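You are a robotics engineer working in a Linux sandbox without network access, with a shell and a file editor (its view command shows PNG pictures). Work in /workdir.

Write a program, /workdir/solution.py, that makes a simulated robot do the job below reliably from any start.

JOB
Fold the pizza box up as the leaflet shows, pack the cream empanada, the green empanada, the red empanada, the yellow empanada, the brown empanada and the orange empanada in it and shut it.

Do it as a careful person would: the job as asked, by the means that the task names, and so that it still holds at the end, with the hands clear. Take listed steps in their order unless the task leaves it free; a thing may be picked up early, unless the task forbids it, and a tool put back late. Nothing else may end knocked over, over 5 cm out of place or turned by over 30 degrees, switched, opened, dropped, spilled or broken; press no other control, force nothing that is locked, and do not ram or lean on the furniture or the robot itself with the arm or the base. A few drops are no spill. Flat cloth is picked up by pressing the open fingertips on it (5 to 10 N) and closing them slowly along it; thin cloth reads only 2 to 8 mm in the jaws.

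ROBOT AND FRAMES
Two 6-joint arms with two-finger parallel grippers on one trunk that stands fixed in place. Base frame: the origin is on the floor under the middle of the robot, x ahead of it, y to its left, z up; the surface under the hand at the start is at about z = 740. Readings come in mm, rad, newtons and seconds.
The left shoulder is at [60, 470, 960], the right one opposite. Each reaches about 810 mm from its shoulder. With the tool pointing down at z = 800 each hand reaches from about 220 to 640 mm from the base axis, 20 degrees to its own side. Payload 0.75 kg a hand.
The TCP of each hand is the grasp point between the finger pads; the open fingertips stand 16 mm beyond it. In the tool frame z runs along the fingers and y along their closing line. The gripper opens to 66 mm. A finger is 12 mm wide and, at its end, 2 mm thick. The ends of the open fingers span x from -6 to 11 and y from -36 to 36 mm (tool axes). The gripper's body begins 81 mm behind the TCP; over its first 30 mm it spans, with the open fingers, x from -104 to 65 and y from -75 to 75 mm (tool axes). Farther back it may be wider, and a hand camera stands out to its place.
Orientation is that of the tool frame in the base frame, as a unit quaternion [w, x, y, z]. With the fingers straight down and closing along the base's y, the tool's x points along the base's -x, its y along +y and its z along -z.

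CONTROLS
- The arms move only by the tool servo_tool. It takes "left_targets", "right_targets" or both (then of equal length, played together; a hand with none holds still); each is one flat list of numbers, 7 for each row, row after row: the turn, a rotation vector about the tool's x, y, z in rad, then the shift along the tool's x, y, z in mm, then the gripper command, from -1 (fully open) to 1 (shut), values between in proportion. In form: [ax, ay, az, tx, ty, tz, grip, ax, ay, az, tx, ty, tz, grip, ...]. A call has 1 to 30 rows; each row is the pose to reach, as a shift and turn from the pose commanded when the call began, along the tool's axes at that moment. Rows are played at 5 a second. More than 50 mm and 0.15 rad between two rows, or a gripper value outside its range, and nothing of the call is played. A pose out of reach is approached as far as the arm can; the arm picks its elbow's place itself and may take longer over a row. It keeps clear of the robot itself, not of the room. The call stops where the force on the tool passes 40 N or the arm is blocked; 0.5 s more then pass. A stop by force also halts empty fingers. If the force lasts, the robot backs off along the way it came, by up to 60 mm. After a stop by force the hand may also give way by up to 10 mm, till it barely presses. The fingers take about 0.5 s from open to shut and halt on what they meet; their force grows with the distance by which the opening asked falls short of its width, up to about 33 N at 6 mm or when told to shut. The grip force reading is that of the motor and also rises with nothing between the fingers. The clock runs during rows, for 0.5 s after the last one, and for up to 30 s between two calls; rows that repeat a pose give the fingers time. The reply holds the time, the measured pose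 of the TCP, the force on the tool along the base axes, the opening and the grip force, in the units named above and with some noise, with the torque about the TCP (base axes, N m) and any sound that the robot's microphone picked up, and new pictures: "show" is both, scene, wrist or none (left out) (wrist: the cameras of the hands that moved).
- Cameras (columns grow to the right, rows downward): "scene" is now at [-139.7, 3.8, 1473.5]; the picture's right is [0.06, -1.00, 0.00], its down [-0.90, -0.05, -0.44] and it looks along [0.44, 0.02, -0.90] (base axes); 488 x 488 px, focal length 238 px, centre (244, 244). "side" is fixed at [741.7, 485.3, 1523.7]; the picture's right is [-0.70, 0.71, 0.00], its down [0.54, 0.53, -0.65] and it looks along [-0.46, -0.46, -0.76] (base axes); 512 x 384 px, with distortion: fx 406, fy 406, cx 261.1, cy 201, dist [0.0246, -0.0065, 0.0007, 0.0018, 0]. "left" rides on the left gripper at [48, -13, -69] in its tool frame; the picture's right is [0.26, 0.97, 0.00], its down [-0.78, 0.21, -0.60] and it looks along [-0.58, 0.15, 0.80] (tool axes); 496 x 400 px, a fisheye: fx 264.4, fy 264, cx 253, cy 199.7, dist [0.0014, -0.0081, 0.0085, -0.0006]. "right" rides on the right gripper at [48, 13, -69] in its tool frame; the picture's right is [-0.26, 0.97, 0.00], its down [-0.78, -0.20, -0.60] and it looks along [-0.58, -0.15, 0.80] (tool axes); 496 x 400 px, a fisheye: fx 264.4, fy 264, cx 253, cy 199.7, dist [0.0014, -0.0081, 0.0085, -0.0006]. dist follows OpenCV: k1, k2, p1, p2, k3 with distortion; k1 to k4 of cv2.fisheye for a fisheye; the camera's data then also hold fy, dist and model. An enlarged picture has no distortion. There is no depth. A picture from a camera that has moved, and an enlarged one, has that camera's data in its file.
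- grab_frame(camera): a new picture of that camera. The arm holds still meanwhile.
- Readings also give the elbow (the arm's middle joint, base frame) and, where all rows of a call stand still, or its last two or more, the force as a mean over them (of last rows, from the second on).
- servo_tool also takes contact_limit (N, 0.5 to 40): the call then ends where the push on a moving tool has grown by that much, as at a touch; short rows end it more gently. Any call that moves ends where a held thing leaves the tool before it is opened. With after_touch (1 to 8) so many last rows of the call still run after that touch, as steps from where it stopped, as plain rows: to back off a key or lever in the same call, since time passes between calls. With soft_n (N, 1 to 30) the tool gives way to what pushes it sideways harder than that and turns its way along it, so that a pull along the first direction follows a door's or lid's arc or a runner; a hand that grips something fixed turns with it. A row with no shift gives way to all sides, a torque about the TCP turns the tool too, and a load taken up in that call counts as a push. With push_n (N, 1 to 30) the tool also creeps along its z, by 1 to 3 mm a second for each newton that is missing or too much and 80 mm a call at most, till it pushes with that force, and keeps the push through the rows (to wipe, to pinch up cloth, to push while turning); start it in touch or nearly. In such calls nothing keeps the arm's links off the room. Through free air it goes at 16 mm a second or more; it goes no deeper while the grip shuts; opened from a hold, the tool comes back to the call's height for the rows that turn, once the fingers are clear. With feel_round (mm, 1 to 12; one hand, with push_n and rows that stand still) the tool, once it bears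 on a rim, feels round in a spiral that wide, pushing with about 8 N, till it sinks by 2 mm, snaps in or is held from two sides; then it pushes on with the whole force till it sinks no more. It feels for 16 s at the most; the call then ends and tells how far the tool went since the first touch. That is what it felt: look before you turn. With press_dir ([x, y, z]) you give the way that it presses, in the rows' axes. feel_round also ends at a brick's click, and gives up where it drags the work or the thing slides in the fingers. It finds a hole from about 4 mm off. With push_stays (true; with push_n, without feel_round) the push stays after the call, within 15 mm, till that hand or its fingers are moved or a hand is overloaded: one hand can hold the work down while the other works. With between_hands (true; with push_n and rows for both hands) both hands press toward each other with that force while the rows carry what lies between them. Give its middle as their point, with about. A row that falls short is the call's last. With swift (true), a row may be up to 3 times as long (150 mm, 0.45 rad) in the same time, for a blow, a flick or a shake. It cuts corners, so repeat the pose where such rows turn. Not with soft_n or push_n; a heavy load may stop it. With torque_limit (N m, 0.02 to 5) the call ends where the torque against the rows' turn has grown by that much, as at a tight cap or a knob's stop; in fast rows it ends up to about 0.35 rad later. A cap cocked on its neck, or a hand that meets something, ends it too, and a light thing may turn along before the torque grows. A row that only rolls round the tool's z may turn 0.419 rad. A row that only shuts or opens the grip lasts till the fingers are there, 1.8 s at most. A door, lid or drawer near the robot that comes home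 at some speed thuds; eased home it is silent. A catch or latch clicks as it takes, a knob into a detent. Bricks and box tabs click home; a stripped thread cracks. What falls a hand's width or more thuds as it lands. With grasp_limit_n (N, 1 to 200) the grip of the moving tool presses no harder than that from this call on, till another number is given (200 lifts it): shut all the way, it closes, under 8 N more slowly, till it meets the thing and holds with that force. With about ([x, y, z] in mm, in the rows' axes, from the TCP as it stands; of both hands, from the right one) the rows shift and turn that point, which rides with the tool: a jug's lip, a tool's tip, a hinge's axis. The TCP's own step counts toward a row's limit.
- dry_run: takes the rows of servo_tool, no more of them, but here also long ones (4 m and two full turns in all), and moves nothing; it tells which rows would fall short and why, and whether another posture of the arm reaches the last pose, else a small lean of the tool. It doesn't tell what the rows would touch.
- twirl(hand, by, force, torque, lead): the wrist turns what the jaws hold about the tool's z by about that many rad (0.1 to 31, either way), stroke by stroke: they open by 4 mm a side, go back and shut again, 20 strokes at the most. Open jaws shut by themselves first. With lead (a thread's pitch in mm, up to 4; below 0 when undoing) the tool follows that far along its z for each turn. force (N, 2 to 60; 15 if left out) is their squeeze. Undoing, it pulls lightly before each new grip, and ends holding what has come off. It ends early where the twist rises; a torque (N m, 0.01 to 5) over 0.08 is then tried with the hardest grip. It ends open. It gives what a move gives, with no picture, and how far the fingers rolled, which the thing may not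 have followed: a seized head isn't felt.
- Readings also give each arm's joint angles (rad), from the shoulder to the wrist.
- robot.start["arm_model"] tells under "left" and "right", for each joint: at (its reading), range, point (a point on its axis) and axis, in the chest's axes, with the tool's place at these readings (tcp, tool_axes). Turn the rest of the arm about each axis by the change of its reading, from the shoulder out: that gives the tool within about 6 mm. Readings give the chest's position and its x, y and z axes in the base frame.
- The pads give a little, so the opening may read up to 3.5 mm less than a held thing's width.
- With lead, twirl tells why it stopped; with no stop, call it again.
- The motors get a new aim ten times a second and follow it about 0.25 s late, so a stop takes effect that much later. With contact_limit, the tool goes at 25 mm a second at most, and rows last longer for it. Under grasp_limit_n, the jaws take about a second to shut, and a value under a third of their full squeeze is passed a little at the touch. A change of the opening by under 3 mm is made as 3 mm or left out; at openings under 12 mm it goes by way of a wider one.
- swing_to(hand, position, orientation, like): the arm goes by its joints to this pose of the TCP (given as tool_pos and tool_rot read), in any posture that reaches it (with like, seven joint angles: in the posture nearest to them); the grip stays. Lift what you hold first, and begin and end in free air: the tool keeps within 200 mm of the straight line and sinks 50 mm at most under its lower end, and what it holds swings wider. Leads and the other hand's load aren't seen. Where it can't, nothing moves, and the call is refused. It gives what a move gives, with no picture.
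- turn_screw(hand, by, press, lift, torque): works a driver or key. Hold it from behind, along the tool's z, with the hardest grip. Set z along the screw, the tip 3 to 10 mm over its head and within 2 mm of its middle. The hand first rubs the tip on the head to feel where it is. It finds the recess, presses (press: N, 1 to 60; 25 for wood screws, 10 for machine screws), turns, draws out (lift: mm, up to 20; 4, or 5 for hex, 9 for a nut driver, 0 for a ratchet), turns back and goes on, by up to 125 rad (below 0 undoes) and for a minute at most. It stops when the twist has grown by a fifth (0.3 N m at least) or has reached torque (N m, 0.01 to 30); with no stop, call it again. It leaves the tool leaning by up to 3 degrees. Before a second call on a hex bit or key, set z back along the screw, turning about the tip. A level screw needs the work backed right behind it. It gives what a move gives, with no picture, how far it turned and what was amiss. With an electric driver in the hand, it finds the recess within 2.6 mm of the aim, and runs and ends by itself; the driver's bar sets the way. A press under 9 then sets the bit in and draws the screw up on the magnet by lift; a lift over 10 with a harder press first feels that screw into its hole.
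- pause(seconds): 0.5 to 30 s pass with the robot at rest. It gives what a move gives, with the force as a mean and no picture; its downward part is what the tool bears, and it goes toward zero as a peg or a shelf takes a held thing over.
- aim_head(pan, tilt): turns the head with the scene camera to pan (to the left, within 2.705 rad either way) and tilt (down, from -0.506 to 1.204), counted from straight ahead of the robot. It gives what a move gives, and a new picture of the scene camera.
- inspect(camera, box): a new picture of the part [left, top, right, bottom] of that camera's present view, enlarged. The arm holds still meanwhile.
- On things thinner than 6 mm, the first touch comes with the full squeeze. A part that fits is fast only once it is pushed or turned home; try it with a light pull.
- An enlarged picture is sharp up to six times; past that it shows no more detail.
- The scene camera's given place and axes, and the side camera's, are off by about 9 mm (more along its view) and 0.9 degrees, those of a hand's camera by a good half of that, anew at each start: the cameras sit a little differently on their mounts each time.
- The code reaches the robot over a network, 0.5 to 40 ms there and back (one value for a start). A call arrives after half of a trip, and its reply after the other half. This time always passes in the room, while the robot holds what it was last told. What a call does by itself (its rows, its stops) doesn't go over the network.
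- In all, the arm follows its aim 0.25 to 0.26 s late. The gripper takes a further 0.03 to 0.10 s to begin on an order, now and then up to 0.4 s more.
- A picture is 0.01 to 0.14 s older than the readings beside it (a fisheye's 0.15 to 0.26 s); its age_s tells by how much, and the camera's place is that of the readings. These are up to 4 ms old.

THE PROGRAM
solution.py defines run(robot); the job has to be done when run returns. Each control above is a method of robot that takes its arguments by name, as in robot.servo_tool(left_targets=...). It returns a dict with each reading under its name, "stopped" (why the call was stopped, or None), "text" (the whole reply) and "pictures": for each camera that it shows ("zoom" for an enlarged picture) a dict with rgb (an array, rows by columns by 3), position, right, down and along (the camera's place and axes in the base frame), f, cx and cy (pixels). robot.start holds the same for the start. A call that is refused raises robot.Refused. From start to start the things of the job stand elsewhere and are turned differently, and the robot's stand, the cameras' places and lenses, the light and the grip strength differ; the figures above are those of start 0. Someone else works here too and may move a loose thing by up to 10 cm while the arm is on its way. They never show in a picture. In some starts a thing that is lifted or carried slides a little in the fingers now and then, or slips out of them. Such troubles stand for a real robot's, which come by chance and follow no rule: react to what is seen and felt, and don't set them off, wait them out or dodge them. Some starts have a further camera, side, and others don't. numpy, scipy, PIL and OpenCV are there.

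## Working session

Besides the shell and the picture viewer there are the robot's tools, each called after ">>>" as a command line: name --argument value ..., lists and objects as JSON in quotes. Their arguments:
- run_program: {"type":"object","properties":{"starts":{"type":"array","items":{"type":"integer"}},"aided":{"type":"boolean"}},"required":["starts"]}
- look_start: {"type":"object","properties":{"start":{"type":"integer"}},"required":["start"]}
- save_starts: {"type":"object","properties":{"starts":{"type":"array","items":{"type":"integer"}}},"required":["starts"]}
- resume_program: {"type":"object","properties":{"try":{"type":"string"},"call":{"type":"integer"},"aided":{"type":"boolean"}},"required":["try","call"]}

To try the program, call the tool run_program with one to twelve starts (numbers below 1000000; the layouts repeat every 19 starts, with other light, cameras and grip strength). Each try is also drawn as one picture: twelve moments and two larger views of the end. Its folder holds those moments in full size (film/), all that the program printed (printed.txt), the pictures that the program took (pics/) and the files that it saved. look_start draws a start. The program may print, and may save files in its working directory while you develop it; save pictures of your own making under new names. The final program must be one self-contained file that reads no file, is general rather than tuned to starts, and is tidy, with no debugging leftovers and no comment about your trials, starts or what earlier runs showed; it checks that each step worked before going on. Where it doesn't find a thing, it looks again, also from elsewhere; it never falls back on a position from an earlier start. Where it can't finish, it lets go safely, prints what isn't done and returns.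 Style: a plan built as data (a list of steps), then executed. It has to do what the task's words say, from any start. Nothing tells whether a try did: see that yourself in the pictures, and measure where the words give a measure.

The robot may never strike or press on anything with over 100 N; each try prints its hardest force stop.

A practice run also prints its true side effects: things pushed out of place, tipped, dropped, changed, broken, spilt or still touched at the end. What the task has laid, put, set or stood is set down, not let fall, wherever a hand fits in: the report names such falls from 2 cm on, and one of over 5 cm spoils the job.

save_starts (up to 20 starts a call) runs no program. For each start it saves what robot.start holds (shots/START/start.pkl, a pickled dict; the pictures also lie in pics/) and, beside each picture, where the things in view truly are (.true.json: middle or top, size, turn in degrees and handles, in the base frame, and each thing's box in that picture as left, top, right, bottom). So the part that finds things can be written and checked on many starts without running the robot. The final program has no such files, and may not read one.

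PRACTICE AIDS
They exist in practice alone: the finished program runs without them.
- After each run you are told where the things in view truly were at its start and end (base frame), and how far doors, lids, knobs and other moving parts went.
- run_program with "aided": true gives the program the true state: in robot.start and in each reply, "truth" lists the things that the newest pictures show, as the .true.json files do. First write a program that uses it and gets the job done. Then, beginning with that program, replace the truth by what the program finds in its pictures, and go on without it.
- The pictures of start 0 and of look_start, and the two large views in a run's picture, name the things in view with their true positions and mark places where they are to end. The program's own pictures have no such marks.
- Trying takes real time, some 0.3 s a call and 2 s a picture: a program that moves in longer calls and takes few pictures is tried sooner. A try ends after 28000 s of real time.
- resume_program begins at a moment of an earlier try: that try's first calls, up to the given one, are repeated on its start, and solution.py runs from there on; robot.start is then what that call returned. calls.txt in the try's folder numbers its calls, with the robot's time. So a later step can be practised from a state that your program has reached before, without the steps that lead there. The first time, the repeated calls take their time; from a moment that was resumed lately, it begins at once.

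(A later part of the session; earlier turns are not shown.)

```bash
cd /workdir && cat src/d_fold.py src/g_plan.py dev/hooks.py
```

```text
# ---------------------------------------------------------------- raising a flap that lies on the table

# name: the crease, the panel whose edge the finger works on, and a point of that edge
FLAPS = {
    'far back ear': ('far back ear', 'far back ear', (128, -158)),
    'far corner': ('far side', 'far back ear', (148, -138)),
    'far side': ('far side', 'far side', (149, -20)),
    'near front ear': ('near front ear', 'near front ear', (-128, 163)),
    'near corner': ('near side', 'near front ear', (-148, 140)),
    'near side': ('near side', 'near side', (-149, 45)),
    'inner': ('inner', 'inner', (0, 207.3)),
    'far wing': ('far wing', 'far wing', (137, -295)),
    'near wing': ('near wing', 'near wing', (-137, -295)),
}


class Flap:
    """Folds with one hand: one fingertip holds the card down inside the crease, the other works on the flap's edge."""

    def __init__(self, box, name):
        self.box, self.arm, self.name = box, box.rig.right, name
        self.crease, self.panel, self.edge = FLAPS[name]
        self.way, self.raised = PANELS[self.crease][2], 200 * sind(box.angles['back']) * ('wing' in name)
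        self.locate()
        self.home, choices = None, []
        for self.inner, self.cant in itertools.product((1, -1), (9, -9, 20, -20)):
            poses = [self.pose(0, lean, 46) for lean in range(-8, 49, 7)]
            ease, posture = self.arm.ease(poses)
            choices.append((min(ease, .45) + .01 * ease - .003 * abs(self.cant) - .2 * (not poses[0].clears_platform()),
                            self.inner, self.cant, posture))
        ease, self.inner, self.cant, self.posture = max(choices, key=first)
        if ease < -.3:
            raise Stuck(f'the {name} is out of reach')

    def locate(self):
        """Finds the place on the crease that lies across from the edge's point; returns the angle at which that point stands."""
        (R, t), way = panel_frames({**self.box.angles, 'back': 0, 'lid': 0})[self.panel], rz(self.way)
        edge = R @ vec(*self.edge, -CARD / 2) + t
        out, _, rise = (edge - vec(*PANELS[self.crease][1], -CARD / 2)) @ way
        self.place, self.width = (edge - out * way[:, 0])[:2], np.hypot(out, rise)
        self.site = self.at_crease()
        return bearing((out, rise))

    def at_crease(self):
        return self.box.site_for(self.arm).sub((*self.place, 0), self.way)

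    def attitude(self, lean):
        """The tool is canted and skewed a little so that the lowest corner of the outer finger leads."""
        return ry(-lean) @ rz(-9 * np.sign(self.cant)) @ rx(self.cant) @ rz(90 * self.inner) @ DOWN

    def pose(self, inside, lean, w, press=0, pull=0, moment=0, jaw=None, z=0):
        return self.site.pose((-inside, 0, z + 5 * abs(sind(self.cant))), self.attitude(lean), w, self.inner,
                              (-pull, 0, -press), (0, -moment, 0), jaw)

    def sight(self):
        """Returns the angle at which the flap's edge stands."""
        self.box.sight(self.arm, self.place, rz(self.way) @ self.attitude(0), self.posture, 170 + self.raised / 2)
        angle = self.locate()
        self.home = self.box.site.origin if self.home is None else self.home
        return angle

    def hover(self, inside, z):
        self.arm.go(self.pose(inside, 0, OPEN, z=z + self.raised), free=True)
        if not self.box.look(self.arm, (3, 3, 2, .7, .7, .5), .32):
            raise Stuck('the box is not where it was')
        self.site = self.at_crease()

    def settle(self, pose=None):
        self.arm.settle(self.site, self.inner, pose)

    def land(self, inside, lean):
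        self.arm.go(self.pose(inside, lean, OPEN, z=7), free=True)
        self.arm.stick = .5
        self.press_down(inside, lean, OPEN)

    def press_down(self, inside, lean, w):
        for z in range(0, -18, -3):
            self.arm.go(self.pose(inside, lean, w, 13, z=z), step=5)
            if self.arm.force()[2] > 8:
                break
        self.settle(self.pose(inside, lean, w, 13))

    def lean(self):
        across = (self.arm.now().R[:, 1] * -self.inner) @ self.site.tilt @ self.site.axes
        return bearing(across[::2]) - bearing((self.attitude(0)[:, 1] * -self.inner)[::2])

    def share(self):
        """The part of the hand's push that the inner fingertip bears."""
        force, moment = self.arm.force() @ self.site.axes, self.arm.read('moment') @ self.site.axes
        return .5 + (1000 * moment[1] + TIP[2] * force[0]) / max(force[2], 10) / self.arm.now().w

    def catch(self, inside):
        """Slides the outer fingertip over the table till it pushes the blank, then sets the inner one down; returns the lean."""
        arm = self.arm

        def sliding(out, lean=-8, z=0, press=0, pull=0):
            return self.pose(inside - out, lean, OPEN, press, pull, -press * OPEN / 1000, z=z - CARD - OPEN * sind(lean))
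        arm.go(sliding(9, z=7), free=True)
        arm.stick = .5
        for z in range(0, -18, -3):
            arm.go(sliding(9, z=z, press=8), step=5)
            if arm.force()[2] > 6:
                break
        self.site.origin[2] += arm.now().p[2] - sliding(9).p[2]
        arm.go(sliding(9, press=7, pull=5), sliding(-6, press=7, pull=5), step=4)
        self.settle(sliding(-6, press=7))
        self.log = 'c'  # DEV
        arm.go(sliding(-6, -6.5, press=16), rows=2)
        for lean in np.arange(-5, 3, .7):
            arm.go(self.pose(inside + 6, lean, OPEN, 30, moment=-.8), rows=2)
            if self.share() > .45:
                break
        self.log += ' %.1f:%.2f' % (lean, self.share())  # DEV
        self.settle(self.pose(inside, lean, OPEN, 30, moment=-.8))
        return lean

    def stroke(self, angle):
        """Pinches the flap's edge and rolls the hand inward, so that the edge is carried up on the pad.

        A stiff crease needs more push on the edge than one fingertip's friction gives, so the blank is dragged along as well."""
        arm, n = self.arm, self.width
        rise, inside = n * sind(angle), OPEN - n * cosd(angle)
        push, grip, dragged = (20, 10, 4) if self.name.endswith(' ear') else (26, 14, 13) if angle > 8 else (29, 15, 17)

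        def span(roll):
            return inside * cosd(roll) + np.sqrt(max(n * n - (rise + inside * sind(roll)) ** 2, 1)) - 2 * sind(roll)

        def rolled(roll, squeeze=14):
            w = span(roll) + slack
            return self.pose(inside + min(roll, dragged), level + roll, w, press, min(2 * roll, .7 * dragged),
                             min(dragged / 20 - .4, roll / 5 - .8), w - squeeze)
        self.hover(inside - 9, 25 + rise)
        level = self.catch(inside)
        press, done, slack = 30, 0, -1
        arm.go(rolled(0, 5), rows=4, grasp_limit_n=min(grip, 11))
        self.log += ' w%.0f g%.0f F%.0f,%.0f' % (arm.now().w, arm.grip(), *(arm.force() @ self.site.axes)[::2])  # DEV
        for roll in (4, 10, 19, 30, 44)[:4 if 'corner' in self.name else 5]:
            force = (arm.force() - arm.rub() + arm.rub(rolled(done), rolled(roll))) @ self.site.axes
            press += np.clip(push - 2 * (roll > 25) - force[2], -8, 7 if done < 5 else 3)
            slack = arm.now().w - span(done)
            stopped = arm.go(*map(rolled, np.linspace(done + .3, roll, 3)), jaw_step=70, slips=0, grasp_limit_n=min(grip, 9 + roll if roll < 25 else 11))
            self.log += ' |%.0f w%.0f g%.0f F%.0f,%.0f' % (roll, arm.now().w - span(roll), arm.grip(), *(arm.force() @ self.site.axes)[::2])  # DEV
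            if stopped or arm.grip() < 3:
                break
            done = roll
        self.let_go(inside)

    def flatten(self, angle, end):
        """Closes the jaws over a flap that stands high enough to slide up the pad."""
        n = self.width
        inside = 60 - n * cosd(angle) - angle / 15
        flat = end > 170 and inside > n + 4.5
        inside = min(n + 7 * flat, inside)
        self.hover(inside, 16 + n * sind(angle))
        self.land(inside, 0)
        self.log = ''  # DEV
        self.press_over(inside, angle, min(end, 155 if flat else 120 + 52 * inside / n), flat)
        self.let_go(inside)

    def press_over(self, inside, angle, end, flat=False):
        """Closes the jaws and leans in, so that the outer pad lays the flap over; flat presses it right down."""
        arm, n, way = self.arm, self.width, []
        for fold in np.linspace(angle, end, 20):
            lean = max(np.clip((fold - 65) * .8, 0, 40), min(.6 * (fold - angle), 1.3 * (46 - angle), 20))
            on_edge = n * sind(fold - lean) > inside * sind(lean) and fold - lean < 90
            w = inside * cosd(lean) + n * cosd(fold - lean) if on_edge else 0
            w = min(max(w, inside * sind(fold) / sind(fold - lean) * (fold - lean > 45)), OPEN)
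            way.append((inside, lean, w - 3 * (fold < 80), 22, 8))
        for first_row in range(0, 20, 4):
            if arm.go(*(self.pose(*to) for to in way[first_row:first_row + 4]), grasp_limit_n=200):
                return
            self.log += ' %.0f,%.0f' % (*(arm.force() @ self.site.axes)[::2],)  # DEV
            self.settle()
        self.log = 'flatten to %.0f d%.0f w%.0f/%.0f g%.0f F' % (end, inside, arm.now().w, arm.goal.w, arm.grip()) + self.log  # DEV
        for lean in (25, 15, 5) * flat:
            arm.go(self.pose(inside, lean, 21, 24, 3))
        self.box.rig.call('pause', seconds=5)

    def let_go(self, inside):
        """Opens the jaws, slides the blank back to where it lay at first and lifts the hand."""
        arm, lean, w = self.arm, self.lean(), self.arm.now().w
        self.settle(self.pose(inside, lean, w, 7))
        arm.go(arm.goal, rows=2)
        arm.stick, lean = 1, max(lean, 25) if w < 30 else lean
        way = [self.pose(inside, lean, min(OPEN, w + 15), 10), self.pose(inside, 10, OPEN, 12)]
        self.site.origin = vec(*(self.at_crease().origin + self.home - self.box.site.origin)[:2], self.site.origin[2]) + 3 * self.site.axes[:, 0]
        arm.go(*way, self.pose(inside, 6, OPEN, 12, -4), self.pose(inside, 0, OPEN, z=3),
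               self.pose(inside, 0, OPEN, z=self.width + 15 + self.raised), step=18, jaw_step=7, turn_step=7, free=True, grasp_limit_n=200)


def fold(box, name, wanted, end=0):
    """Bends a flap over as far as the end angle, again and again till it stays at the wanted one."""
    flap = Flap(box, name)
    angle = flap.sight()
    for _ in range(6):
        if box.angles[flap.crease] > wanted:
            return
        low = angle < 22 or not end
        for crease in {flap.crease, flap.panel}:
            box.doubts[crease] = (max(box.angles[crease] - 20, 0), min(box.angles[crease] + (44 if low else 76), 115))
        if 'side' in name and not low:
            box.doubts.update({name.replace('side', ear): (-20, 40) for ear in ('front ear', 'back ear')})
        if low:
            flap.stroke(angle)
        else:
            flap.flatten(angle, end)
        before, angle = angle, flap.sight()
        log(name, flap.log, '=> %.0f' % angle, brief())  # DEV
        if before > wanted - 8 and end:
            end += 8
    if box.angles[flap.crease] <= wanted:
        raise Stuck(f'the {name} does not stay up')


# ---------------------------------------------------------------- turning an ear in

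class Ear:
    """One fingertip holds the floor down beside the side wall; the other sweeps the ear round its upright crease.

    The sweep and the way back are given as the direction from the one fingertip to the other, and the opening."""

    ANCHOR, CANTS = vec(83, 69, 0), (-13, 14)
    SWEEP = ((28, 66), (50, 66), (70, 66), (85, 60), (100, 50), (110, 39), (119, 28), (124, 18), (126, 9))
    BACK = ((115, 35), (92, 66))

    def __init__(self, box, name):
        self.box, self.arm, self.name, self.side = box, box.rig.right, name, PANELS[name][0]
        self.mirror = vec(1 if 'far' in name else -1, 1 if 'front' in name else -1, 1)
        self.anchor, self.site, choices = self.ANCHOR * self.mirror, box.site_for(self.arm), []
        for self.inner in (1, -1):
            ease, posture = self.arm.ease([self.pose(*to) for to in self.SWEEP])
            facing = self.attitude(30)[:, 0] @ (self.mirror * Y)
            choices.append((min(ease, .3) + .1 * facing, self.inner, posture))
        _, self.inner, self.posture = max(choices, key=first)

    def attitude(self, way, slant=1):
        """At first the sweeping finger's tip leads, lest the side wall be tipped in; at last the holding finger keeps off that wall."""
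        cant = -np.interp(way, (85, 120), self.CANTS) * self.mirror.prod()
        return rz(bearing(rz(way)[:, 0] * self.mirror)) @ ry(-6 * slant) @ rx(cant * slant) @ rz(90 * self.inner) @ DOWN

    def pose(self, way, w, press=0, z=0):
        R = self.attitude(way)
        return self.site.pose(self.anchor + Z * (z + 6 * abs(R[2, 0])), R, w, self.inner, (0, 0, -press))

    def sight(self):
        self.site = self.box.sight(self.arm, self.anchor[:2], self.attitude(60, 0), self.posture)
        return self.box.angles[self.name]

    def path(self, angle):
        return self.SWEEP[0 if angle < 15 else 1 if angle < 35 else 2:]

    def sweep(self, angle):
        arm, way = self.arm, self.path(angle)
        arm.go(self.pose(*way[0], z=70), free=True)
        if not self.box.look(arm):
            raise Stuck('the box is not where it was')
        self.site = self.box.site_for(arm)
        self.box.doubts[self.name] = (max(angle - 20, 0), 116)
        self.box.doubt(self.side, 8, 8)
        arm.go(self.pose(*way[0], z=7), free=True)
        for z in range(0, -15, -3):
            arm.go(self.pose(*way[0], 12, z), step=5)
            if arm.force()[2] > 8:
                break
        self.log = 'land'  # DEV
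        for part in filter(None, (way[:-7], way[-7:-6], way[-6:-4], way[-4:-2], way[-2:])):
            arm.settle(self.site, self.inner)
            arm.go(*(self.pose(*to, 23) for to in part), jaw_step=4.5, turn_step=4.5)
            self.log += ' %.0f%+.0f' % (arm.force()[2], -arm.rub()[2])  # DEV
        arm.settle(self.site, self.inner)
        arm.go(*(self.pose(*to, 15) for to in self.BACK), *(self.pose(*self.BACK[-1], z=z) for z in (4, 80)), jaw_step=8, free=True)


class Tuck(Ear):
    """Folds a turned-in ear flat against its wall; the holding fingertip stands beyond the ear's end."""

    ANCHOR, CANTS = vec(39, 86, 0), (0, 0)
    SWEEP = [(bearing(v), norm(v)) for v in (vec(62.4 - (39.5 + a / 27) * sind(a), 17.1 + (39.5 + a / 27) * cosd(a))
                                             for a in range(40, 180, 15))]
    BACK = SWEEP[8:1:-2]

    def path(self, angle):
        return self.SWEEP


def turn_in(box, method, name, wanted):
    ear = method(box, name)
    angle = ear.sight()
    for _ in range(3):
        if angle > wanted:
            return
        ear.sweep(angle)
        angle = ear.sight()
        log(name, ear.log, '=> %.0f' % angle)  # DEV
    if angle <= wanted:
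        raise Stuck(f'the {name} does not stay in')


# ---------------------------------------------------------------- the plan

Step = collections.namedtuple('Step', 'name need act arguments', defaults=[()])

AT_FRONT = [(-45, 135), (-10, 115)]
AT_LID = [(-60, -370), (70, -370)]


def side_steps(side, end, beyond, nearest):
    """The long crease is too stiff to start from flat, so the side is first lifted by a raised ear."""
    ear, corner, edge = (vec(*FLAPS[f'{side} {part}'][2]) for part in (f'{end} ear', 'corner', 'side'))
    out = np.sign(edge) * (1, 0)
    need = Need([corner + beyond * out, edge + beyond * out], clear=[(-out[0] * u, v) for u, v in ((135, 160), (147, -200), (147, -340))],
                firm=[corner + 9 * out, edge + 9 * out, ear * (1, 1.07)], nearest=nearest)
    return [Step(f'lift the {side} {end} ear', need, fold, (f'{side} {end} ear', 12)),
            Step(f'start the {side} side', need, fold, (f'{side} corner', 9)),
            Step(f'raise the {side} side', need, fold, (f'{side} side', 82, 165))]


def wing_steps(side, e, wrist):
    flat = Need([(e * 180, v) for v in (-315, -275)], clear=[(-e * 128, v) for v in (100, -100, -350)], firm=[(e * 100, -295)],
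                nearest=350 + 110 * e)
    return [Step(f'bend the {side} wing up', Need([(e * 160, -310), wrist]), bend, (f'{side} wing', 28, 112)),
            Step(f'fold the {side} wing in', flat, fold, (f'{side} wing', 87, 180))]


PLAN = [
    Step('find the blank', None, survey),
    Step('draw the blank clear of the sheet', None, free_blank),
    *side_steps('far', 'back', 9, 440),
    *side_steps('near', 'front', 19, 240),
    Step('turn the near front ear in', Need([(-148, 65)]), turn_in, (Ear, 'near front ear', 62)),
    Step('turn the near back ear in', Need([(-148, -65)]), turn_in, (Ear, 'near back ear', 56)),
    Step('turn the far back ear in', Need([(148, -65)]), turn_in, (Ear, 'far back ear', 56)),
    Step('turn the far front ear in', Need([(148, 65)]), turn_in, (Ear, 'far front ear', 62)),
    Step('crease the inner wall', Need([(-20, 218), (20, 218)]), fold, ('inner', 52, 135)),
    Step('raise the front wall', Need([(70, 10), (-70, 10)], [(-20, 195), (20, 195), (0, 150)]), raise_front),
    Step('roll the front wall over', Need([(130, 70), (-70, 0)], AT_FRONT), roll_over),
    Step('tuck the far back ear in', Need([(135, -86), (-50, -86)]), turn_in, (Tuck, 'far back ear', 86)),
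    Step('tuck the near back ear in', Need([(-110, -86), (70, -86)]), turn_in, (Tuck, 'near back ear', 86)),
    Step('bend the back wall up', Need([(-60, -140), (70, -140)], AT_FRONT + [(-45, 60)]), tip_tray),
    *wing_steps('far', 1, (215, -465)),
    *wing_steps('near', -1, (-190, -400)),
    Step('fold the flap in', Need([*AT_LID, (0, -490)]), bend, ('flap', 46, 118)),
    Step('raise the back wall', Need(AT_LID, AT_FRONT), raise_back),
    Step('slide the box to the sheet', Need([(-90, -60), (-90, 60), (70, -60), *AT_LID], AT_FRONT + [(0, -44)], stretch=.25), Box.search),
    *(Step(f'pack the {colour} empanada', None, pack, (colour,)) for colour in COLOURS),
    Step('shut the lid', None, shut),
]
TRIES = 4


def run(robot):
    rig = Rig(robot)
    box = Box(rig)
    for number, step in enumerate(PLAN):
        for attempt in range(TRIES):
            try:
                begin(box, step, attempt)  # DEV
                if attempt and box.table:
                    box.search()
                    box.table = Table(box.head.whole(), box.site.origin) if step.need else box.table
                if step.need:
                    arrange(box, [later.need for later in PLAN[number:] if later.need])
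                step.act(box, *step.arguments)
                break
            except (Stuck, robot.Refused) as trouble:
                reason = trouble
                log('TROUBLE', trouble)  # DEV
                for arm in rig.arms[::-1]:
                    arm.withdraw()
        else:
            print(f'Stopped, because {reason}. Not done: ' + '; '.join(step.name for step in PLAN[number:]) + '.')
            break
    for arm in rig.arms:
        with contextlib.suppress(Stuck, robot.Refused):
            arm.park()
    finish(box)  # DEV

# ---- development hooks
import pickle, os, time, sys, traceback
np.set_printoptions(precision=1, suppress=True, linewidth=220)
TRUE = {'far side': 'left side', 'near side': 'right side', 'far wing': 'left lid wing', 'near wing': 'right lid wing', 'flap': 'lid flap', 'front': 'front wall', 'top': 'wall top', 'inner': 'inner wall', 'back': 'back wall', 'lid': 'lid',
        'far front ear': 'left front ear', 'near front ear': 'right front ear', 'far back ear': 'left back ear', 'near back ear': 'right back ear'}
LOG, T0, TRACE, FALLBACK, LIMIT, RIG, BOX, TROUBLES = open('log.txt', 'w'), time.time(), (), False, 5000, None, None, []
_print = print
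def log(*a):
    if a[0] == 'TROUBLE': TROUBLES.append('%s:%s' % (STEP, str(a[1])[:40]))
    _print(RIG and RIG.n, *a, file=LOG, flush=True)
def print(*a): log(*a); _print(str(a[0])[:90])
class Enough(BaseException): pass
def short(k): return ''.join(w[0] for w in k.split()) if ' ' in k else k
_init, _call = Rig.__init__, Rig.call
def _note(s, r):
    s.n += 1
    if s.n:
        for l in r['text'].split('\n'):
            if not l.startswith(('time:', 'left_', 'right_', 'chest', 'head pan', 'right joints allow', 'left joints allow', 'stops so far', 'a new picture')) and 'right_tool_pos' in r and l.strip(): log('   !', l[:150])
    for t in r.get('truth') or []: s.truth[t['name']] = dict(t, n=s.n)
    if r.get('truth'): s.things = r['truth']
    for k, p in (r.get('pictures') or {}).items(): p['file'] = '%03d_%s' % (s.n, k); s.n and _print(p['file'], file=open('pics.txt', 'a'))
    return r
def _rig_init(s, robot):
    global RIG
    if 'arm_model' not in robot.start: robot.start['arm_model'] = pickle.load(open('/workdir/shots/0/start.pkl', 'rb'))['arm_model']
    RIG = s; s.n = -1; s.truth = {}; s.things = []; _note(s, robot.start); _init(s, robot)
Rig.__init__ = _rig_init
def _timed_call(s, tool, **k):
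    if time.time() - T0 > LIMIT: raise Enough('time')
    try: return _note(s, _call(s, tool, **k))
    except s.robot.Refused as e: s.n += 1; log('   ! refused', tool, str(e)[:200]); raise
Rig.call = _timed_call
def truesite():
    b = RIG.truth['pizza box']; return Site(vec(*b['centre'][:2], 743), rz(b['yaw'] - 180))
def trueangle(name, age=3):
    t = RIG.truth.get('pizza box ' + TRUE[name])
    if t and t['n'] >= RIG.n - age: return t['now']
    t = RIG.truth.get('pizza box lid')
    if name == 'back' and t and t['n'] >= RIG.n - age:
        c = truesite().local(vec(*t['centre'])) - FRONT
        return min(np.arange(-4, 100, 1.), key=lambda b: norm(on_panel({'back': b, 'lid': t['now']}, 'lid', -256.5, -1.5) - c[1:]))
def brief(keys=TRUE, age=3):
    b = RIG.truth.get('pizza box')
    if b is None: return ''
    out = '[%d %d %d t%d%s]' % (*b['centre'][:2], b['yaw'] % 360 - 180, b['tilt'], '' if b['n'] >= RIG.n - age else "'")
    for k in keys:
        a, t = trueangle(k, age), RIG.truth.get('pizza box ' + TRUE[k])
        if a is not None and abs(a) > 2: out += ' %s=%.0f' % (short(k), a)
        elif a is None and t and abs(t['now']) > 2: out += " %s=%.0f'" % (short(k), t['now'])
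    return out
def nearest(p):
    es = [t for t in RIG.things if t['name'] == 'empanada']
    if not es: return ''
    t = min(es, key=lambda t: norm(vec(*t['centre']) - p)); return 'true-%s yaw %.0f tilt %.0f' % (vec(*t['centre']) - p, t['yaw'] % 360, t['tilt'])
def _rec(k): return (k.view.camera['file'], k.view.p, k.view.R, k.c, k.B, k.angles)
_fit, _measure, _track, _look, _go, _arrange = Box.fit, Box.measure, Box.track, Box.look, Arm.go, arrange
RECS = open('recs.pkl', 'wb')
def fit(s, view, c, B, pivot, spread, count=1200):
    k = s.lastfit = _fit(s, view, c, B, pivot, spread, count)
    pickle.dump(('fit', RIG.n, _rec(k), (c, B, pivot, spread, count), dict(s.angles), dict(s.doubts), RIG.truth.get('pizza box'), {n: trueangle(n) for n in TRUE if n != 'back'}), RECS); return k
def measure(s, *ks, **o):
    d = dict(s.doubts); _measure(s, *ks, **o); T = {n: trueangle(n) for n in d}
    if d:
        pickle.dump(('measure', RIG.n, [_rec(k) for k in ks], d, T, dict(s.angles)), RECS); RECS.flush()
        log('   measure', *['%s %.0f/%s' % (short(n), s.angles[n], '?' if T[n] is None else '%.0f%s' % (T[n], ' BAD' * int(abs(T[n] - s.angles[n]) > 7 and n not in ('top', 'inner')))) for n in d])
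    for n in d:
        if FALLBACK and T[n] is not None and abs(T[n] - s.angles[n]) > 7 and n not in ('top', 'inner'): s.angles[n] = T[n]
def track(s, *a, **k):
    r = _track(s, *a, **k); e = ''
    if RIG.truth.get('pizza box', {}).get('n') == RIG.n: e = '%s %.1f' % ((s.site.origin - truesite().origin)[:2], bearing((truesite().axes.T @ s.site.axes)[:, 0]))
    log('   track %.2f' % s.lastfit.match(), 'WEAK' * (not r), np.round(s.site.origin[:2]), '%.0f' % bearing(s.site.axes[:, 0]), 'err', e); return r
def look(s, arm, *a, **k):
    r = _look(s, arm, *a, **k); log('   look', arm.name, '%.2f' % s.lastfit.match(), 'WEAK' * (not r), arm.error[:3], np.degrees(arm.error[3:])); return r
def go(s, *a, **k):
    r = _go(s, *a, **k); f = sys._getframe(1); name = f.f_code.co_name
    if any(t in STEP for t in TRACE) and ARRANGED and name not in ('travel', 'touch'):
        RIG.call('inspect', camera='scene', box=TRACEBOX); site = BOX.site_for(s).sub(FRONT)
        keys = [k for k in TRUE if k in STEP or k == STEP.split()[2] + ' side'] if 'ear in' in STEP else ('front', 'top', 'inner', 'far front ear', 'near front ear', 'far side', 'near side') if 'front wall' in STEP else ('top', 'back', 'lid', 'flap', 'far wing', 'near wing')
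        log('      >', name, s.name[0], np.round(site.local(s.now().tip(getattr(f.f_locals.get('self'), 'inner', 1 if s.name == 'left' or 'front wall' not in STEP else -1)))), 'w%.0f g%.0f F%s' % (s.now().w, s.grip(), np.round(s.force())), brief(keys, 0), 'STOP' * bool(r))
    return r
def arrange(box, needs):
    global ARRANGED
    ARRANGED = False; _arrange(box, needs); ARRANGED = True; _box(box)
    here = vec(*box.site.origin[:2], bearing(box.site.axes[:, 0]))[None]; log('arranged', here[0], 'strain %.1f crowd %.1f' % (strain(box, here, needs[0])[0], crowding(box, here)[0]))
def _box(box):
    global TRACEBOX
    u = View(box.head.picture, box.head.shift, box.head.Q).pixels(box.site.world((0, 70, 30) if 'front wall' in STEP else (0, -60, 60))); h = 42 if 'front wall' in STEP else 70; TRACEBOX = [int(v) for v in (*u - h, *u + h)]
Box.fit, Box.measure, Box.track, Box.look, Arm.go = fit, measure, track, look, go
def _plain(v):
    if isinstance(v, (Pose, Site, Table)): return ('#', type(v).__name__, {k: _plain(x) for k, x in vars(v).items()})
    if isinstance(v, (list, tuple)): return type(v)(_plain(x) for x in v)
    if isinstance(v, dict): return {k: _plain(x) for k, x in v.items()}
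    return v
def _back(v):
    if isinstance(v, tuple) and len(v) == 3 and isinstance(v[0], str) and v[0] == '#':
        o = object.__new__(globals()[v[1]]); vars(o).update(_back(v[2])); return o
    if isinstance(v, (list, tuple)): return type(v)(_back(x) for x in v)
    if isinstance(v, dict): return {k: _back(x) for k, x in v.items()}
    return v
STEP, ARRANGED, RESUME, TRACEBOX = '', True, None, None
def begin(box, step, attempt):
    global STEP, BOX, ARRANGED
    STEP, BOX, ARRANGED = step.name, box, True; _box(box)
    pickle.dump([_plain({k: v for k, v in vars(o).items() if k not in ('rig', 'head', 'lastfit', 'robot', 'arms', 'left', 'right', 'last')}) for o in (RIG, RIG.left, RIG.right, box, box.head)], open(f'state_{RIG.n}.pkl', 'wb'))
    log('STEP', step.name, attempt or '', 'sim %.0f real %.0f' % (RIG.last['time'], time.time() - T0), brief(age=9999))
_box_init = Box.__init__
def _box_start(s, rig):
    if not RESUME: return _box_init(s, rig)
    s.rig, s.head = rig, object.__new__(Head); s.head.rig = rig
    for o, p in zip((rig, rig.left, rig.right, s, s.head), pickle.load(open('/workdir/runs/%s/state_%d.pkl' % RESUME, 'rb'))): vars(o).update(_back(p))
Box.__init__ = _box_start
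def finish(box):
    box.head.zoom(box.site.world((0, -30, 30)), 200); log('END sim %.0f real %.0f' % (RIG.last['time'], time.time() - T0), brief())
def only(*keys): PLAN[:] = [s for k in keys for s in PLAN if k in s.name]
def between(a, b=None):
    names = [s.name for s in PLAN]; i = lambda k: next(j for j, n in enumerate(names) if k in n); PLAN[:] = PLAN[i(a):b and i(b) + 1]
def setup(robot): pass
def once():
    act = PLAN[-1].act
    def just_once(box, *a):
        try: act(box, *a)
        except Stuck as e: log('TROUBLE', e); finish(box); raise Enough('once')
    PLAN[-1] = PLAN[-1]._replace(act=just_once); PLAN.append(Step('the end now', None, lambda box: None))
_run = run
def run(robot):
    setup(robot)
    try: _run(robot)
    except Enough as e: log('ENOUGH', e); _print('enough at', STEP)
    except Exception: log(traceback.format_exc()); _print('CRASH', traceback.format_exc()[-70:].strip())
    _print(len(TROUBLES), 'troubles')
```

```bash
cd /workdir && cat src/c_box.py; sed -n 1,75p src/b_see.py
```

```text
# ---------------------------------------------------------------- the box as it is known

FRONT, MIDDLE, BACK = vec(0, 106.6, 0), vec(0, -90, 0), vec(0, -106.6, -CARD / 2)


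class Head:
    """The scene camera, kept on the work."""

    def __init__(self, rig):
        self.rig, self.Q, self.shift = rig, np.eye(3), np.zeros(3)
        rig.call('aim_head', pan=-.3, tilt=.9)
        self.whole()

    def whole(self):
        self.picture = self.rig.call('grab_frame', camera='scene')['pictures']['scene']
        return View(self.picture, self.shift, self.Q)

    def zoom(self, place, radius):
        view = View(self.picture, self.shift, self.Q)
        half = radius * self.picture['f'] / ((place - view.p) @ view.R[:, 2])
        at = np.clip(view.pixels(place), half, len(view.rgb) - half)
        reply = self.rig.call('inspect', camera='scene', box=[int(v) for v in (*at - half, *at + half)])
        return View(reply['pictures']['zoom'], self.shift, self.Q)

    def correct(self, sketch, site):
        """Puts the camera's place right, given where the blank that it saw truly lies."""
        Q = site.axes @ sketch.B.T
        self.Q, self.shift = Q @ self.Q, Q @ (self.shift - sketch.c) + site.origin


class Box:
    """Where the blank lies and how its creases stand. doubts holds the range of each crease that has to be measured anew."""

    def __init__(self, rig):
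        self.rig, self.head, self.table = rig, Head(rig), None
        self.site, self.angles, self.doubts = Site(vec(400, -280, TABLE + CARD)), dict.fromkeys(PANELS, 0), {}
        self.empanadas, self.vacant = {}, []

    def site_for(self, arm):
        return Site(self.site.origin + arm.error[:3], self.site.axes, expr(arm.error[3:]))

    def fit(self, view, c, B, pivot, spread, count=1200):
        unknown = [name for name, (low, high) in self.doubts.items() if high - low > 24]
        loose = {name: 2.5 for name, angle in self.angles.items() if angle > 5 and name not in unknown}
        return fit_blank(view, c, B, self.angles, pivot, spread, loose, unknown, count)

    def track(self, at=MIDDLE, radius=340, spread=(14, 14, .5, .2, .2, 3.5)):
        """Follows the box with the scene camera; returns the sketch that fits, if one does."""
        place = self.site.world(at)
        sketch = self.fit(self.head.zoom(place, radius), self.site.origin, self.site.axes, place, spread, 2400)
        if sketch.match() < .48:
            return None
        self.site = Site(vec(*sketch.c[:2], TABLE + CARD), rz(bearing(sketch.B[:, 0])))
        return sketch

    def search(self):
        """Takes the hands out of the way and looks for the box all over the table."""
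        for arm in self.rig.arms:
            arm.park()
        place = self.site.world(MIDDLE)
        sketch = self.table and self.track()
        for radius in (520, 420, 640):
            if not sketch:
                view = self.head.zoom(place, radius)
                best = max((self.fit(view, place - rz(yaw) @ MIDDLE, rz(yaw), place, (90, 130, .1, .05, .05, 5), 6000)
                            for yaw in range(-60, 61, 12)), key=Sketch.merit)
                self.site = Site(best.c, best.B)
                sketch = self.track() if self.table else self.track(spread=(8, 8, 12, .7, .7, 2))
        if not sketch:
            raise Stuck('the box is not to be seen')
        self.measure(sketch, keep_doubts=True)
        return sketch

    def look(self, arm, spread=(5, 5, 3, 1.3, 1.3, 1), least=.42):
        """Learns from this hand's camera how far its reading is off; returns the sketch that fits, if one does."""
        view, tip, error = arm.view(), arm.now().tip(), arm.likely_error()
        tilt, spread = expr(error[3:]), spread if arm.errors else (16, 16, 8, 3, 3, 3.5)
        sketch = self.fit(view, tip + tilt @ (self.site.origin + error[:3] - tip), tilt @ self.site.axes, tip, spread, 200 * spread[0])
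        if sketch.match() < least:
            return None
        origin = tip - self.site.axes @ ((tip - sketch.c) @ sketch.B)
        arm.note_error(np.r_[origin - self.site.origin, logr(sketch.B @ self.site.axes.T)])
        return sketch

    def measure(self, *sketches, keep_doubts=False):
        """Gives each doubtful crease the angle that fits these pictures best."""
        found, names = {}, [name for name in PANELS if name in self.doubts]
        for i, name in enumerate(names):
            tried = np.arange(self.doubts[name][0], self.doubts[name][1] + 1, 2)
            merits = [sum(Sketch(k.view, k.c, k.B, {**k.angles, **found, name: angle}, names[i + 1:]).merit() for k in sketches)
                      for angle in tried]
            weights = np.exp(np.array(merits) - max(merits)) * (np.abs(tried - tried[np.argmax(merits)]) < 7)
            found[name] = np.average(tried, weights=weights)
        self.angles.update(found)
        self.doubts = self.doubts if keep_doubts else {}
        self.rig.overhead = TABLE + max(150, self.outline()[:, 2].max() + 75)

    def doubt(self, name, down, up):
        self.doubts[name] = (self.angles[name] - down, self.angles[name] + up)

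    def outline(self):
        return folded_pieces(panel_frames(self.angles))[0][::4]

    def sight(self, arm, at, R, posture=None, high=170):
        """Finds the box from above a place on it, with the tool turned as it will work there; returns that hand's site."""
        for back, higher in ((50, 0), (60, 10), (100, 40)):
            place = vec(*at, high + higher) + R[:, 0] * (1, 1, 0) * back
            arm.travel(self.site_for(arm).pose(place, R, OPEN), posture)
            far = self.track(vec(0, np.clip(at[1], -240, 30), 0), 240)
            near = self.look(arm, (8, 8, 4, 1.5, 1.5, 1.5), .42 if far else .54)
            if near:
                self.measure(*filter(None, (far, near)))
                return self.site_for(arm)
            if not far:
                break
        raise Stuck('the box is not where it was')


def survey(box):
    """Finds the flat blank, sets the scene camera right by it and by the right hand's view of it, and maps the table."""
    arm, sketch = box.rig.right, box.search()
    ray = sketch.c - sketch.view.p
    box.site.origin = sketch.c + ray * (TABLE + CARD - sketch.c[2]) / ray[2]
    box.head.correct(sketch, box.site)
    box.sight(arm, MIDDLE[:2], DOWN)
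    shift = arm.errors.pop()[1] * (1, 1, 0, 0, 0, 0)
    box.site.origin, box.head.shift = box.site.origin + shift[:3], box.head.shift + shift[:3]
    arm.note_error(arm.error - shift)
    arm.park()
    box.table = Table(box.head.whole(), box.site.origin)


# ---------------------------------------------------------------- sliding the box to where a step has room and reach

# Places on the blank: to which the right hand must get, where the left one works, into which the work shoves the card,
# and under which there must be table. stretch is what each mm of the left arm's stretching counts, and nearest is how
# close to its shoulder the right hand can work.
Need = collections.namedtuple('Need', 'right left clear firm stretch nearest', defaults=[(), (), (), .08, 240])


def placed(places, points):
    """Where these points of the blank lie for each of its places (x, y, turn)."""
    (x, y, yaw), (u, v) = places.T[..., None], np.array(points, float).T[:2]
    return np.stack([x + u * cosd(yaw) - v * sind(yaw), y + u * sind(yaw) + v * cosd(yaw)], -1)


def strain(box, places, need, spare=0):
    """How badly each place suits the hands, in mm of room or reach that are lacking."""
    tips = placed(places, need.right)
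    reach = norm(tips - box.rig.right.points[0][:2])
    lacks = [16 - box.table.room(tips, True), 226 - tips[..., 0], reach - 565, need.nearest - reach]
    lacks += [-box.table.room(placed(places, need.clear), True)] if need.clear else []
    lacks += [4 - box.table.room(placed(places, need.firm))] if need.firm else []
    total = sum(np.maximum(lack.max(1) + spare, 0) for lack in lacks)
    if need.left:
        tips = placed(places, need.left)
        reach = norm(tips - box.rig.left.points[0][:2]).max(1)
        total += (np.maximum(spare - box.table.room(tips, True).min(1), 0) + np.maximum(reach - 640, 0) * need.stretch
                  + np.maximum(reach - 690, 0) / 8 + np.maximum(np.abs(places[:, 2]) - 12 + spare / 2, 0))
    return total


def crowding(box, places, spare=0):
    """How far, in each place, the box would run into other things or hang over the table's edge."""
    lacks = [3 - box.table.room(placed(places, box.outline()), True), 50 - box.table.room(placed(places, [(0, 0), (0, -200)]))]
    return sum(np.maximum(lack.max(1) + spare, 0) for lack in lacks)


def drag(box, to, press=14):
    """Presses on the card and slides it, unturned, till its origin is at this place."""
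    arm = box.rig.right
    shoulder = arm.points[0][:2]

    def awkward(at):
        ends = box.site.world(at)[:2] + [(0, 0), to - box.site.origin[:2]]
        return np.abs(norm(ends - shoulder) - 390).max() + 3 * max(290 - ends[:, 0].min(), 0)
    start = min((vec(u, v, 0) for u in (0, -35, 35) for v in (-50, 0, 30)), key=awkward)
    site = box.sight(arm, start[:2], DOWN)
    here, yaw = box.site.origin[:2], bearing(box.site.axes[:, 0])

    def scraping(via):
        places = np.r_[np.linspace(here, via, 6), np.linspace(via, to, 6)]
        return crowding(box, np.c_[places, [yaw] * 12], 5).max() + (norm(via - here) + norm(to - via)) / 20
    via = min(((here + to) / 2, vec(here[0], to[1]), vec(to[0], here[1])), key=scraping)
    middle, end = (start + box.site.local(vec(*at, TABLE + CARD)) for at in (via, to))
    arm.go(site.pose(start + Z * 20, DOWN, 10), free=True)
    down = Z * site.local(arm.touch(site.pose(start + Z * 8, DOWN, 10)).tip())[2]
    arm.go(*(site.pose(at + down, DOWN, 10, force=(unit(b - a + Z / 99) * .36 - Z) * press) for a, b in ((start, middle), (middle, end)) for at in (a, b)),
           site.pose(end + down, DOWN, 10), site.pose(end + Z * 20, DOWN, 10), step=12)
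    arm.go(site.pose(end + Z * 150, DOWN, 10), free=True)
    if not box.track():
        box.search()


def swivel(box, wall, yaw):
    """Pinches a standing side wall and turns the box about the middle of its floor."""
    arm, (_, place, way, _) = box.rig.right, PANELS[wall]

    def pose(site, roll, up, w, by=0):
        angle = box.angles[wall]
        return site.sub((0, 0, 0), by).sub((place[0], -30, 0), way).pose(
            (up * cosd(angle), 0, up * sind(angle)), ry(87 - angle) @ rz(roll) @ DOWN, w, jaw=0 if w == CARD else w)
    turns = np.linspace(0, yaw - bearing(box.site.axes[:, 0]), 7)
    (_, posture), roll = max(((arm.ease([pose(box.site, roll, 20, CARD, by) for by in turns]), roll) for roll in (90, -90)),
                             key=lambda choice: choice[0][0])
    site = box.sight(arm, (place[0] - 20 * cosd(way), -30), rz(way + roll) @ DOWN, posture)
    arm.go(pose(site, roll, 70, 36), pose(site, roll, 22, 30), free=True)
    arm.go(pose(site, roll, 22, CARD), rows=4)
    arm.go(*(pose(site, roll, 22, CARD, by) for by in turns), turn_step=3)
    arm.go(*(pose(site, roll, up, 30, turns[-1]) for up in (22, 70)), rows=3, free=True)
    box.site = box.site.sub((0, 0, 0), turns[-1])
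    arm.go(Pose(box.site.world((0, 0, 170)), arm.goal.R, OPEN), free=True)
    if not box.track():
        box.search()


def arrange(box, needs):
    """Brings the box to where the first of these needs is met, and as many as may be of those that follow."""
    walls = [name for name in ('far side', 'near side') if box.angles[name] > 55]
    spots = grid(np.arange(260, 580, 8), np.arange(-540, -30, 8), 0).reshape(-1, 3)
    for _ in range(7):
        here = vec(*box.site.origin[:2], bearing(box.site.axes[:, 0]))
        places = np.concatenate([spots + Z * yaw for yaw in (here[2], *(range(-24, 25, 4) if walls else ()))])
        way = norm((places - here)[:, :2]) / 120 + (places[:, 2] != here[2]) + np.abs(places[:, 2]) / 20
        later = sum(np.minimum(strain(box, places, need, 4), 30) * .05 * .7 ** i for i, need in enumerate(needs[1:4]))
        lack = sum(weight * (strain(box, places, needs[0], spare) + crowding(box, places, spare)) for spare, weight in ((0, .7), (8, .2)))
        goal = places[(lack + way + later).argmin()]
        both = np.array([here, goal])
        now, then = strain(box, both, needs[0]) + crowding(box, both)
        if now < then + 3 or (norm(goal - here) < 9 and goal[2] == here[2]):
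            return
        if abs(goal[2] - here[2]) > 3:
            def trouble(wall):
                need = Need([(PANELS[wall][1][0] * 1.45, -30)])
                return norm((spots - here)[:, :2]) / 4 + sum(strain(box, spots + Z * yaw, need) + crowding(box, spots + Z * yaw)
                                                             for yaw in np.linspace(here[2], goal[2], 3))
            wall = min(walls, key=lambda name: trouble(name).min())
            goal[:2] = spots[trouble(wall).argmin(), :2]
            if norm((goal - here)[:2]) < 16:
                swivel(box, wall, goal[2])
                continue
        drag(box, goal[:2])
    raise Stuck('the box could not be slid into reach')

# ---------------------------------------------------------------- the blank: origin on its floor, y toward the front wall

# name: parent, a point of the crease, the way out from the crease, outline
PANELS = {
    'floor': (None, None, None, [(-101.4, -106.6), (101.4, -106.6), (101.4, 106.6), (-101.4, 106.6)]),
    'front': ('floor', (0, 106.6), 90, [(102, 106.6), (102, 154.7), (-102, 154.7), (-102, 106.6)]),
    'top': ('front', (0, 154.7), 90, [(99, 154.7), (99, 161.4), (-99, 161.4), (-99, 154.7)]),
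    'inner': ('top', (0, 161.4), 90, [(99, 161.4), (96.5, 207.3), (-96.5, 207.3), (-99, 161.4)]),
    'back': ('floor', (0, -106.6), -90, [(102, -106.6), (102, -155), (-102, -155), (-102, -106.6)]),
    'lid': ('back', (0, -155), -90, [(97, -155), (97, -358), (-97, -358), (-97, -155)]),
    'flap': ('lid', (0, -358), -90, [(92.5, -358), (81, -398), (-81, -398), (-92.5, -358)]),
}
for _side, _e in (('far', 1), ('near', -1)):
    for _name, _parent, _point, _way, _outline in (
            ('side', 'floor', (101.4, 0), 90 - 90 * _e, [(101.4, 103.1), (149, 103.1), (149, -103.1), (101.4, -103.1)]),
            ('front ear', _side + ' side', (0, 103.1), 90, [(105, 103.1), (105, 163), (138, 163), (148, 142), (148, 103.1)]),
            ('back ear', _side + ' side', (0, -103.1), -90, [(105, -103.1), (105, -158), (138, -158), (148, -139), (148, -103.1)]),
            ('wing', 'lid', (97, 0), 90 - 90 * _e, [(97, -161), (114, -171), (137, -204), (137, -337), (97, -351)])):
        PANELS[f'{_side} {_name}'] = (_parent, (_point[0] * _e, _point[1]), _way, [(x * _e, y) for x, y in _outline])


def panel_frames(angles):
    """The turn and shift that take each panel from the flat blank to its folded place."""
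    frames = {'floor': (np.eye(3), np.zeros(3))}
    for name, (parent, point, way, _) in PANELS.items():
        if parent:
            (R, t), Q, p = frames[parent], turn(rz(way) @ -Y, angles.get(name, 0)), vec(*point, -CARD / 2)
            frames[name] = (R @ Q, R @ (p - Q @ p) + t)
    return frames


def lineage(name):
    return [name] + lineage(PANELS[name][0]) if name else []


def blank_pieces():
    """The creases, cut edges and slots in short pieces: the panel of each, the one across it, its middle and its run."""
    lines = [('floor', 'floor', (37.5 * e, 100), (74.5 * e, 100)) for e in (1, -1)]
    for name, (parent, _, _, outline) in PANELS.items():
        if parent:
            lines.append((parent, name, outline[-1], outline[0]))
            for a, b in zip(outline, outline[1:]):
                middle = (vec(*a) + b) / 2
                if not any(p == name and abs((middle - q) @ rz(way)[:2, 0]) < .1 for p, q, way, _ in PANELS.values()):
                    lines.append((name, name, a, b))
    pieces = []
    for owner, other, a, b in lines:
        a, b = vec(*a, -CARD / 2), vec(*b, -CARD / 2)
        n = int(round(norm(b - a) / 12))
        pieces += [(owner, other, a + (b - a) * (i + .5) / n, (b - a) / n) for i in range(n)]
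    return (np.array(column) for column in zip(*pieces))


OWNERS, OTHERS, MIDDLES, RUNS = blank_pieces()


def folded_pieces(frames):
    R, t = (np.array([frames[name][k] for name in OWNERS]) for k in (0, 1))
    return np.einsum('nij,nj->ni', R, MIDDLES) + t, np.einsum('nij,nj->ni', R, RUNS)


def hidden(points, eye, frames):
    """Which of the pieces lie behind another panel."""
    result = np.zeros(len(points), bool)
    for name, (R, t) in frames.items():
        a, e = ((p - t) @ R + Z * CARD / 2 for p in (points, eye))
        k = a[:, 2] / (a[:, 2] - e[2] + 1e-9)
        outline = np.array(PANELS[name][3])
        run, to = np.roll(outline, -1, 0) - outline, (a + (e - a) * k[:, None])[:, None, :2] - outline
        side = run[:, 0] * to[..., 1] - run[:, 1] * to[..., 0]
        result |= (k * norm(e - a) > 2) & (k < 1) & ((side > 0).all(1) | (side < 0).all(1)) & (OWNERS != name) & (OTHERS != name)
    return result
```

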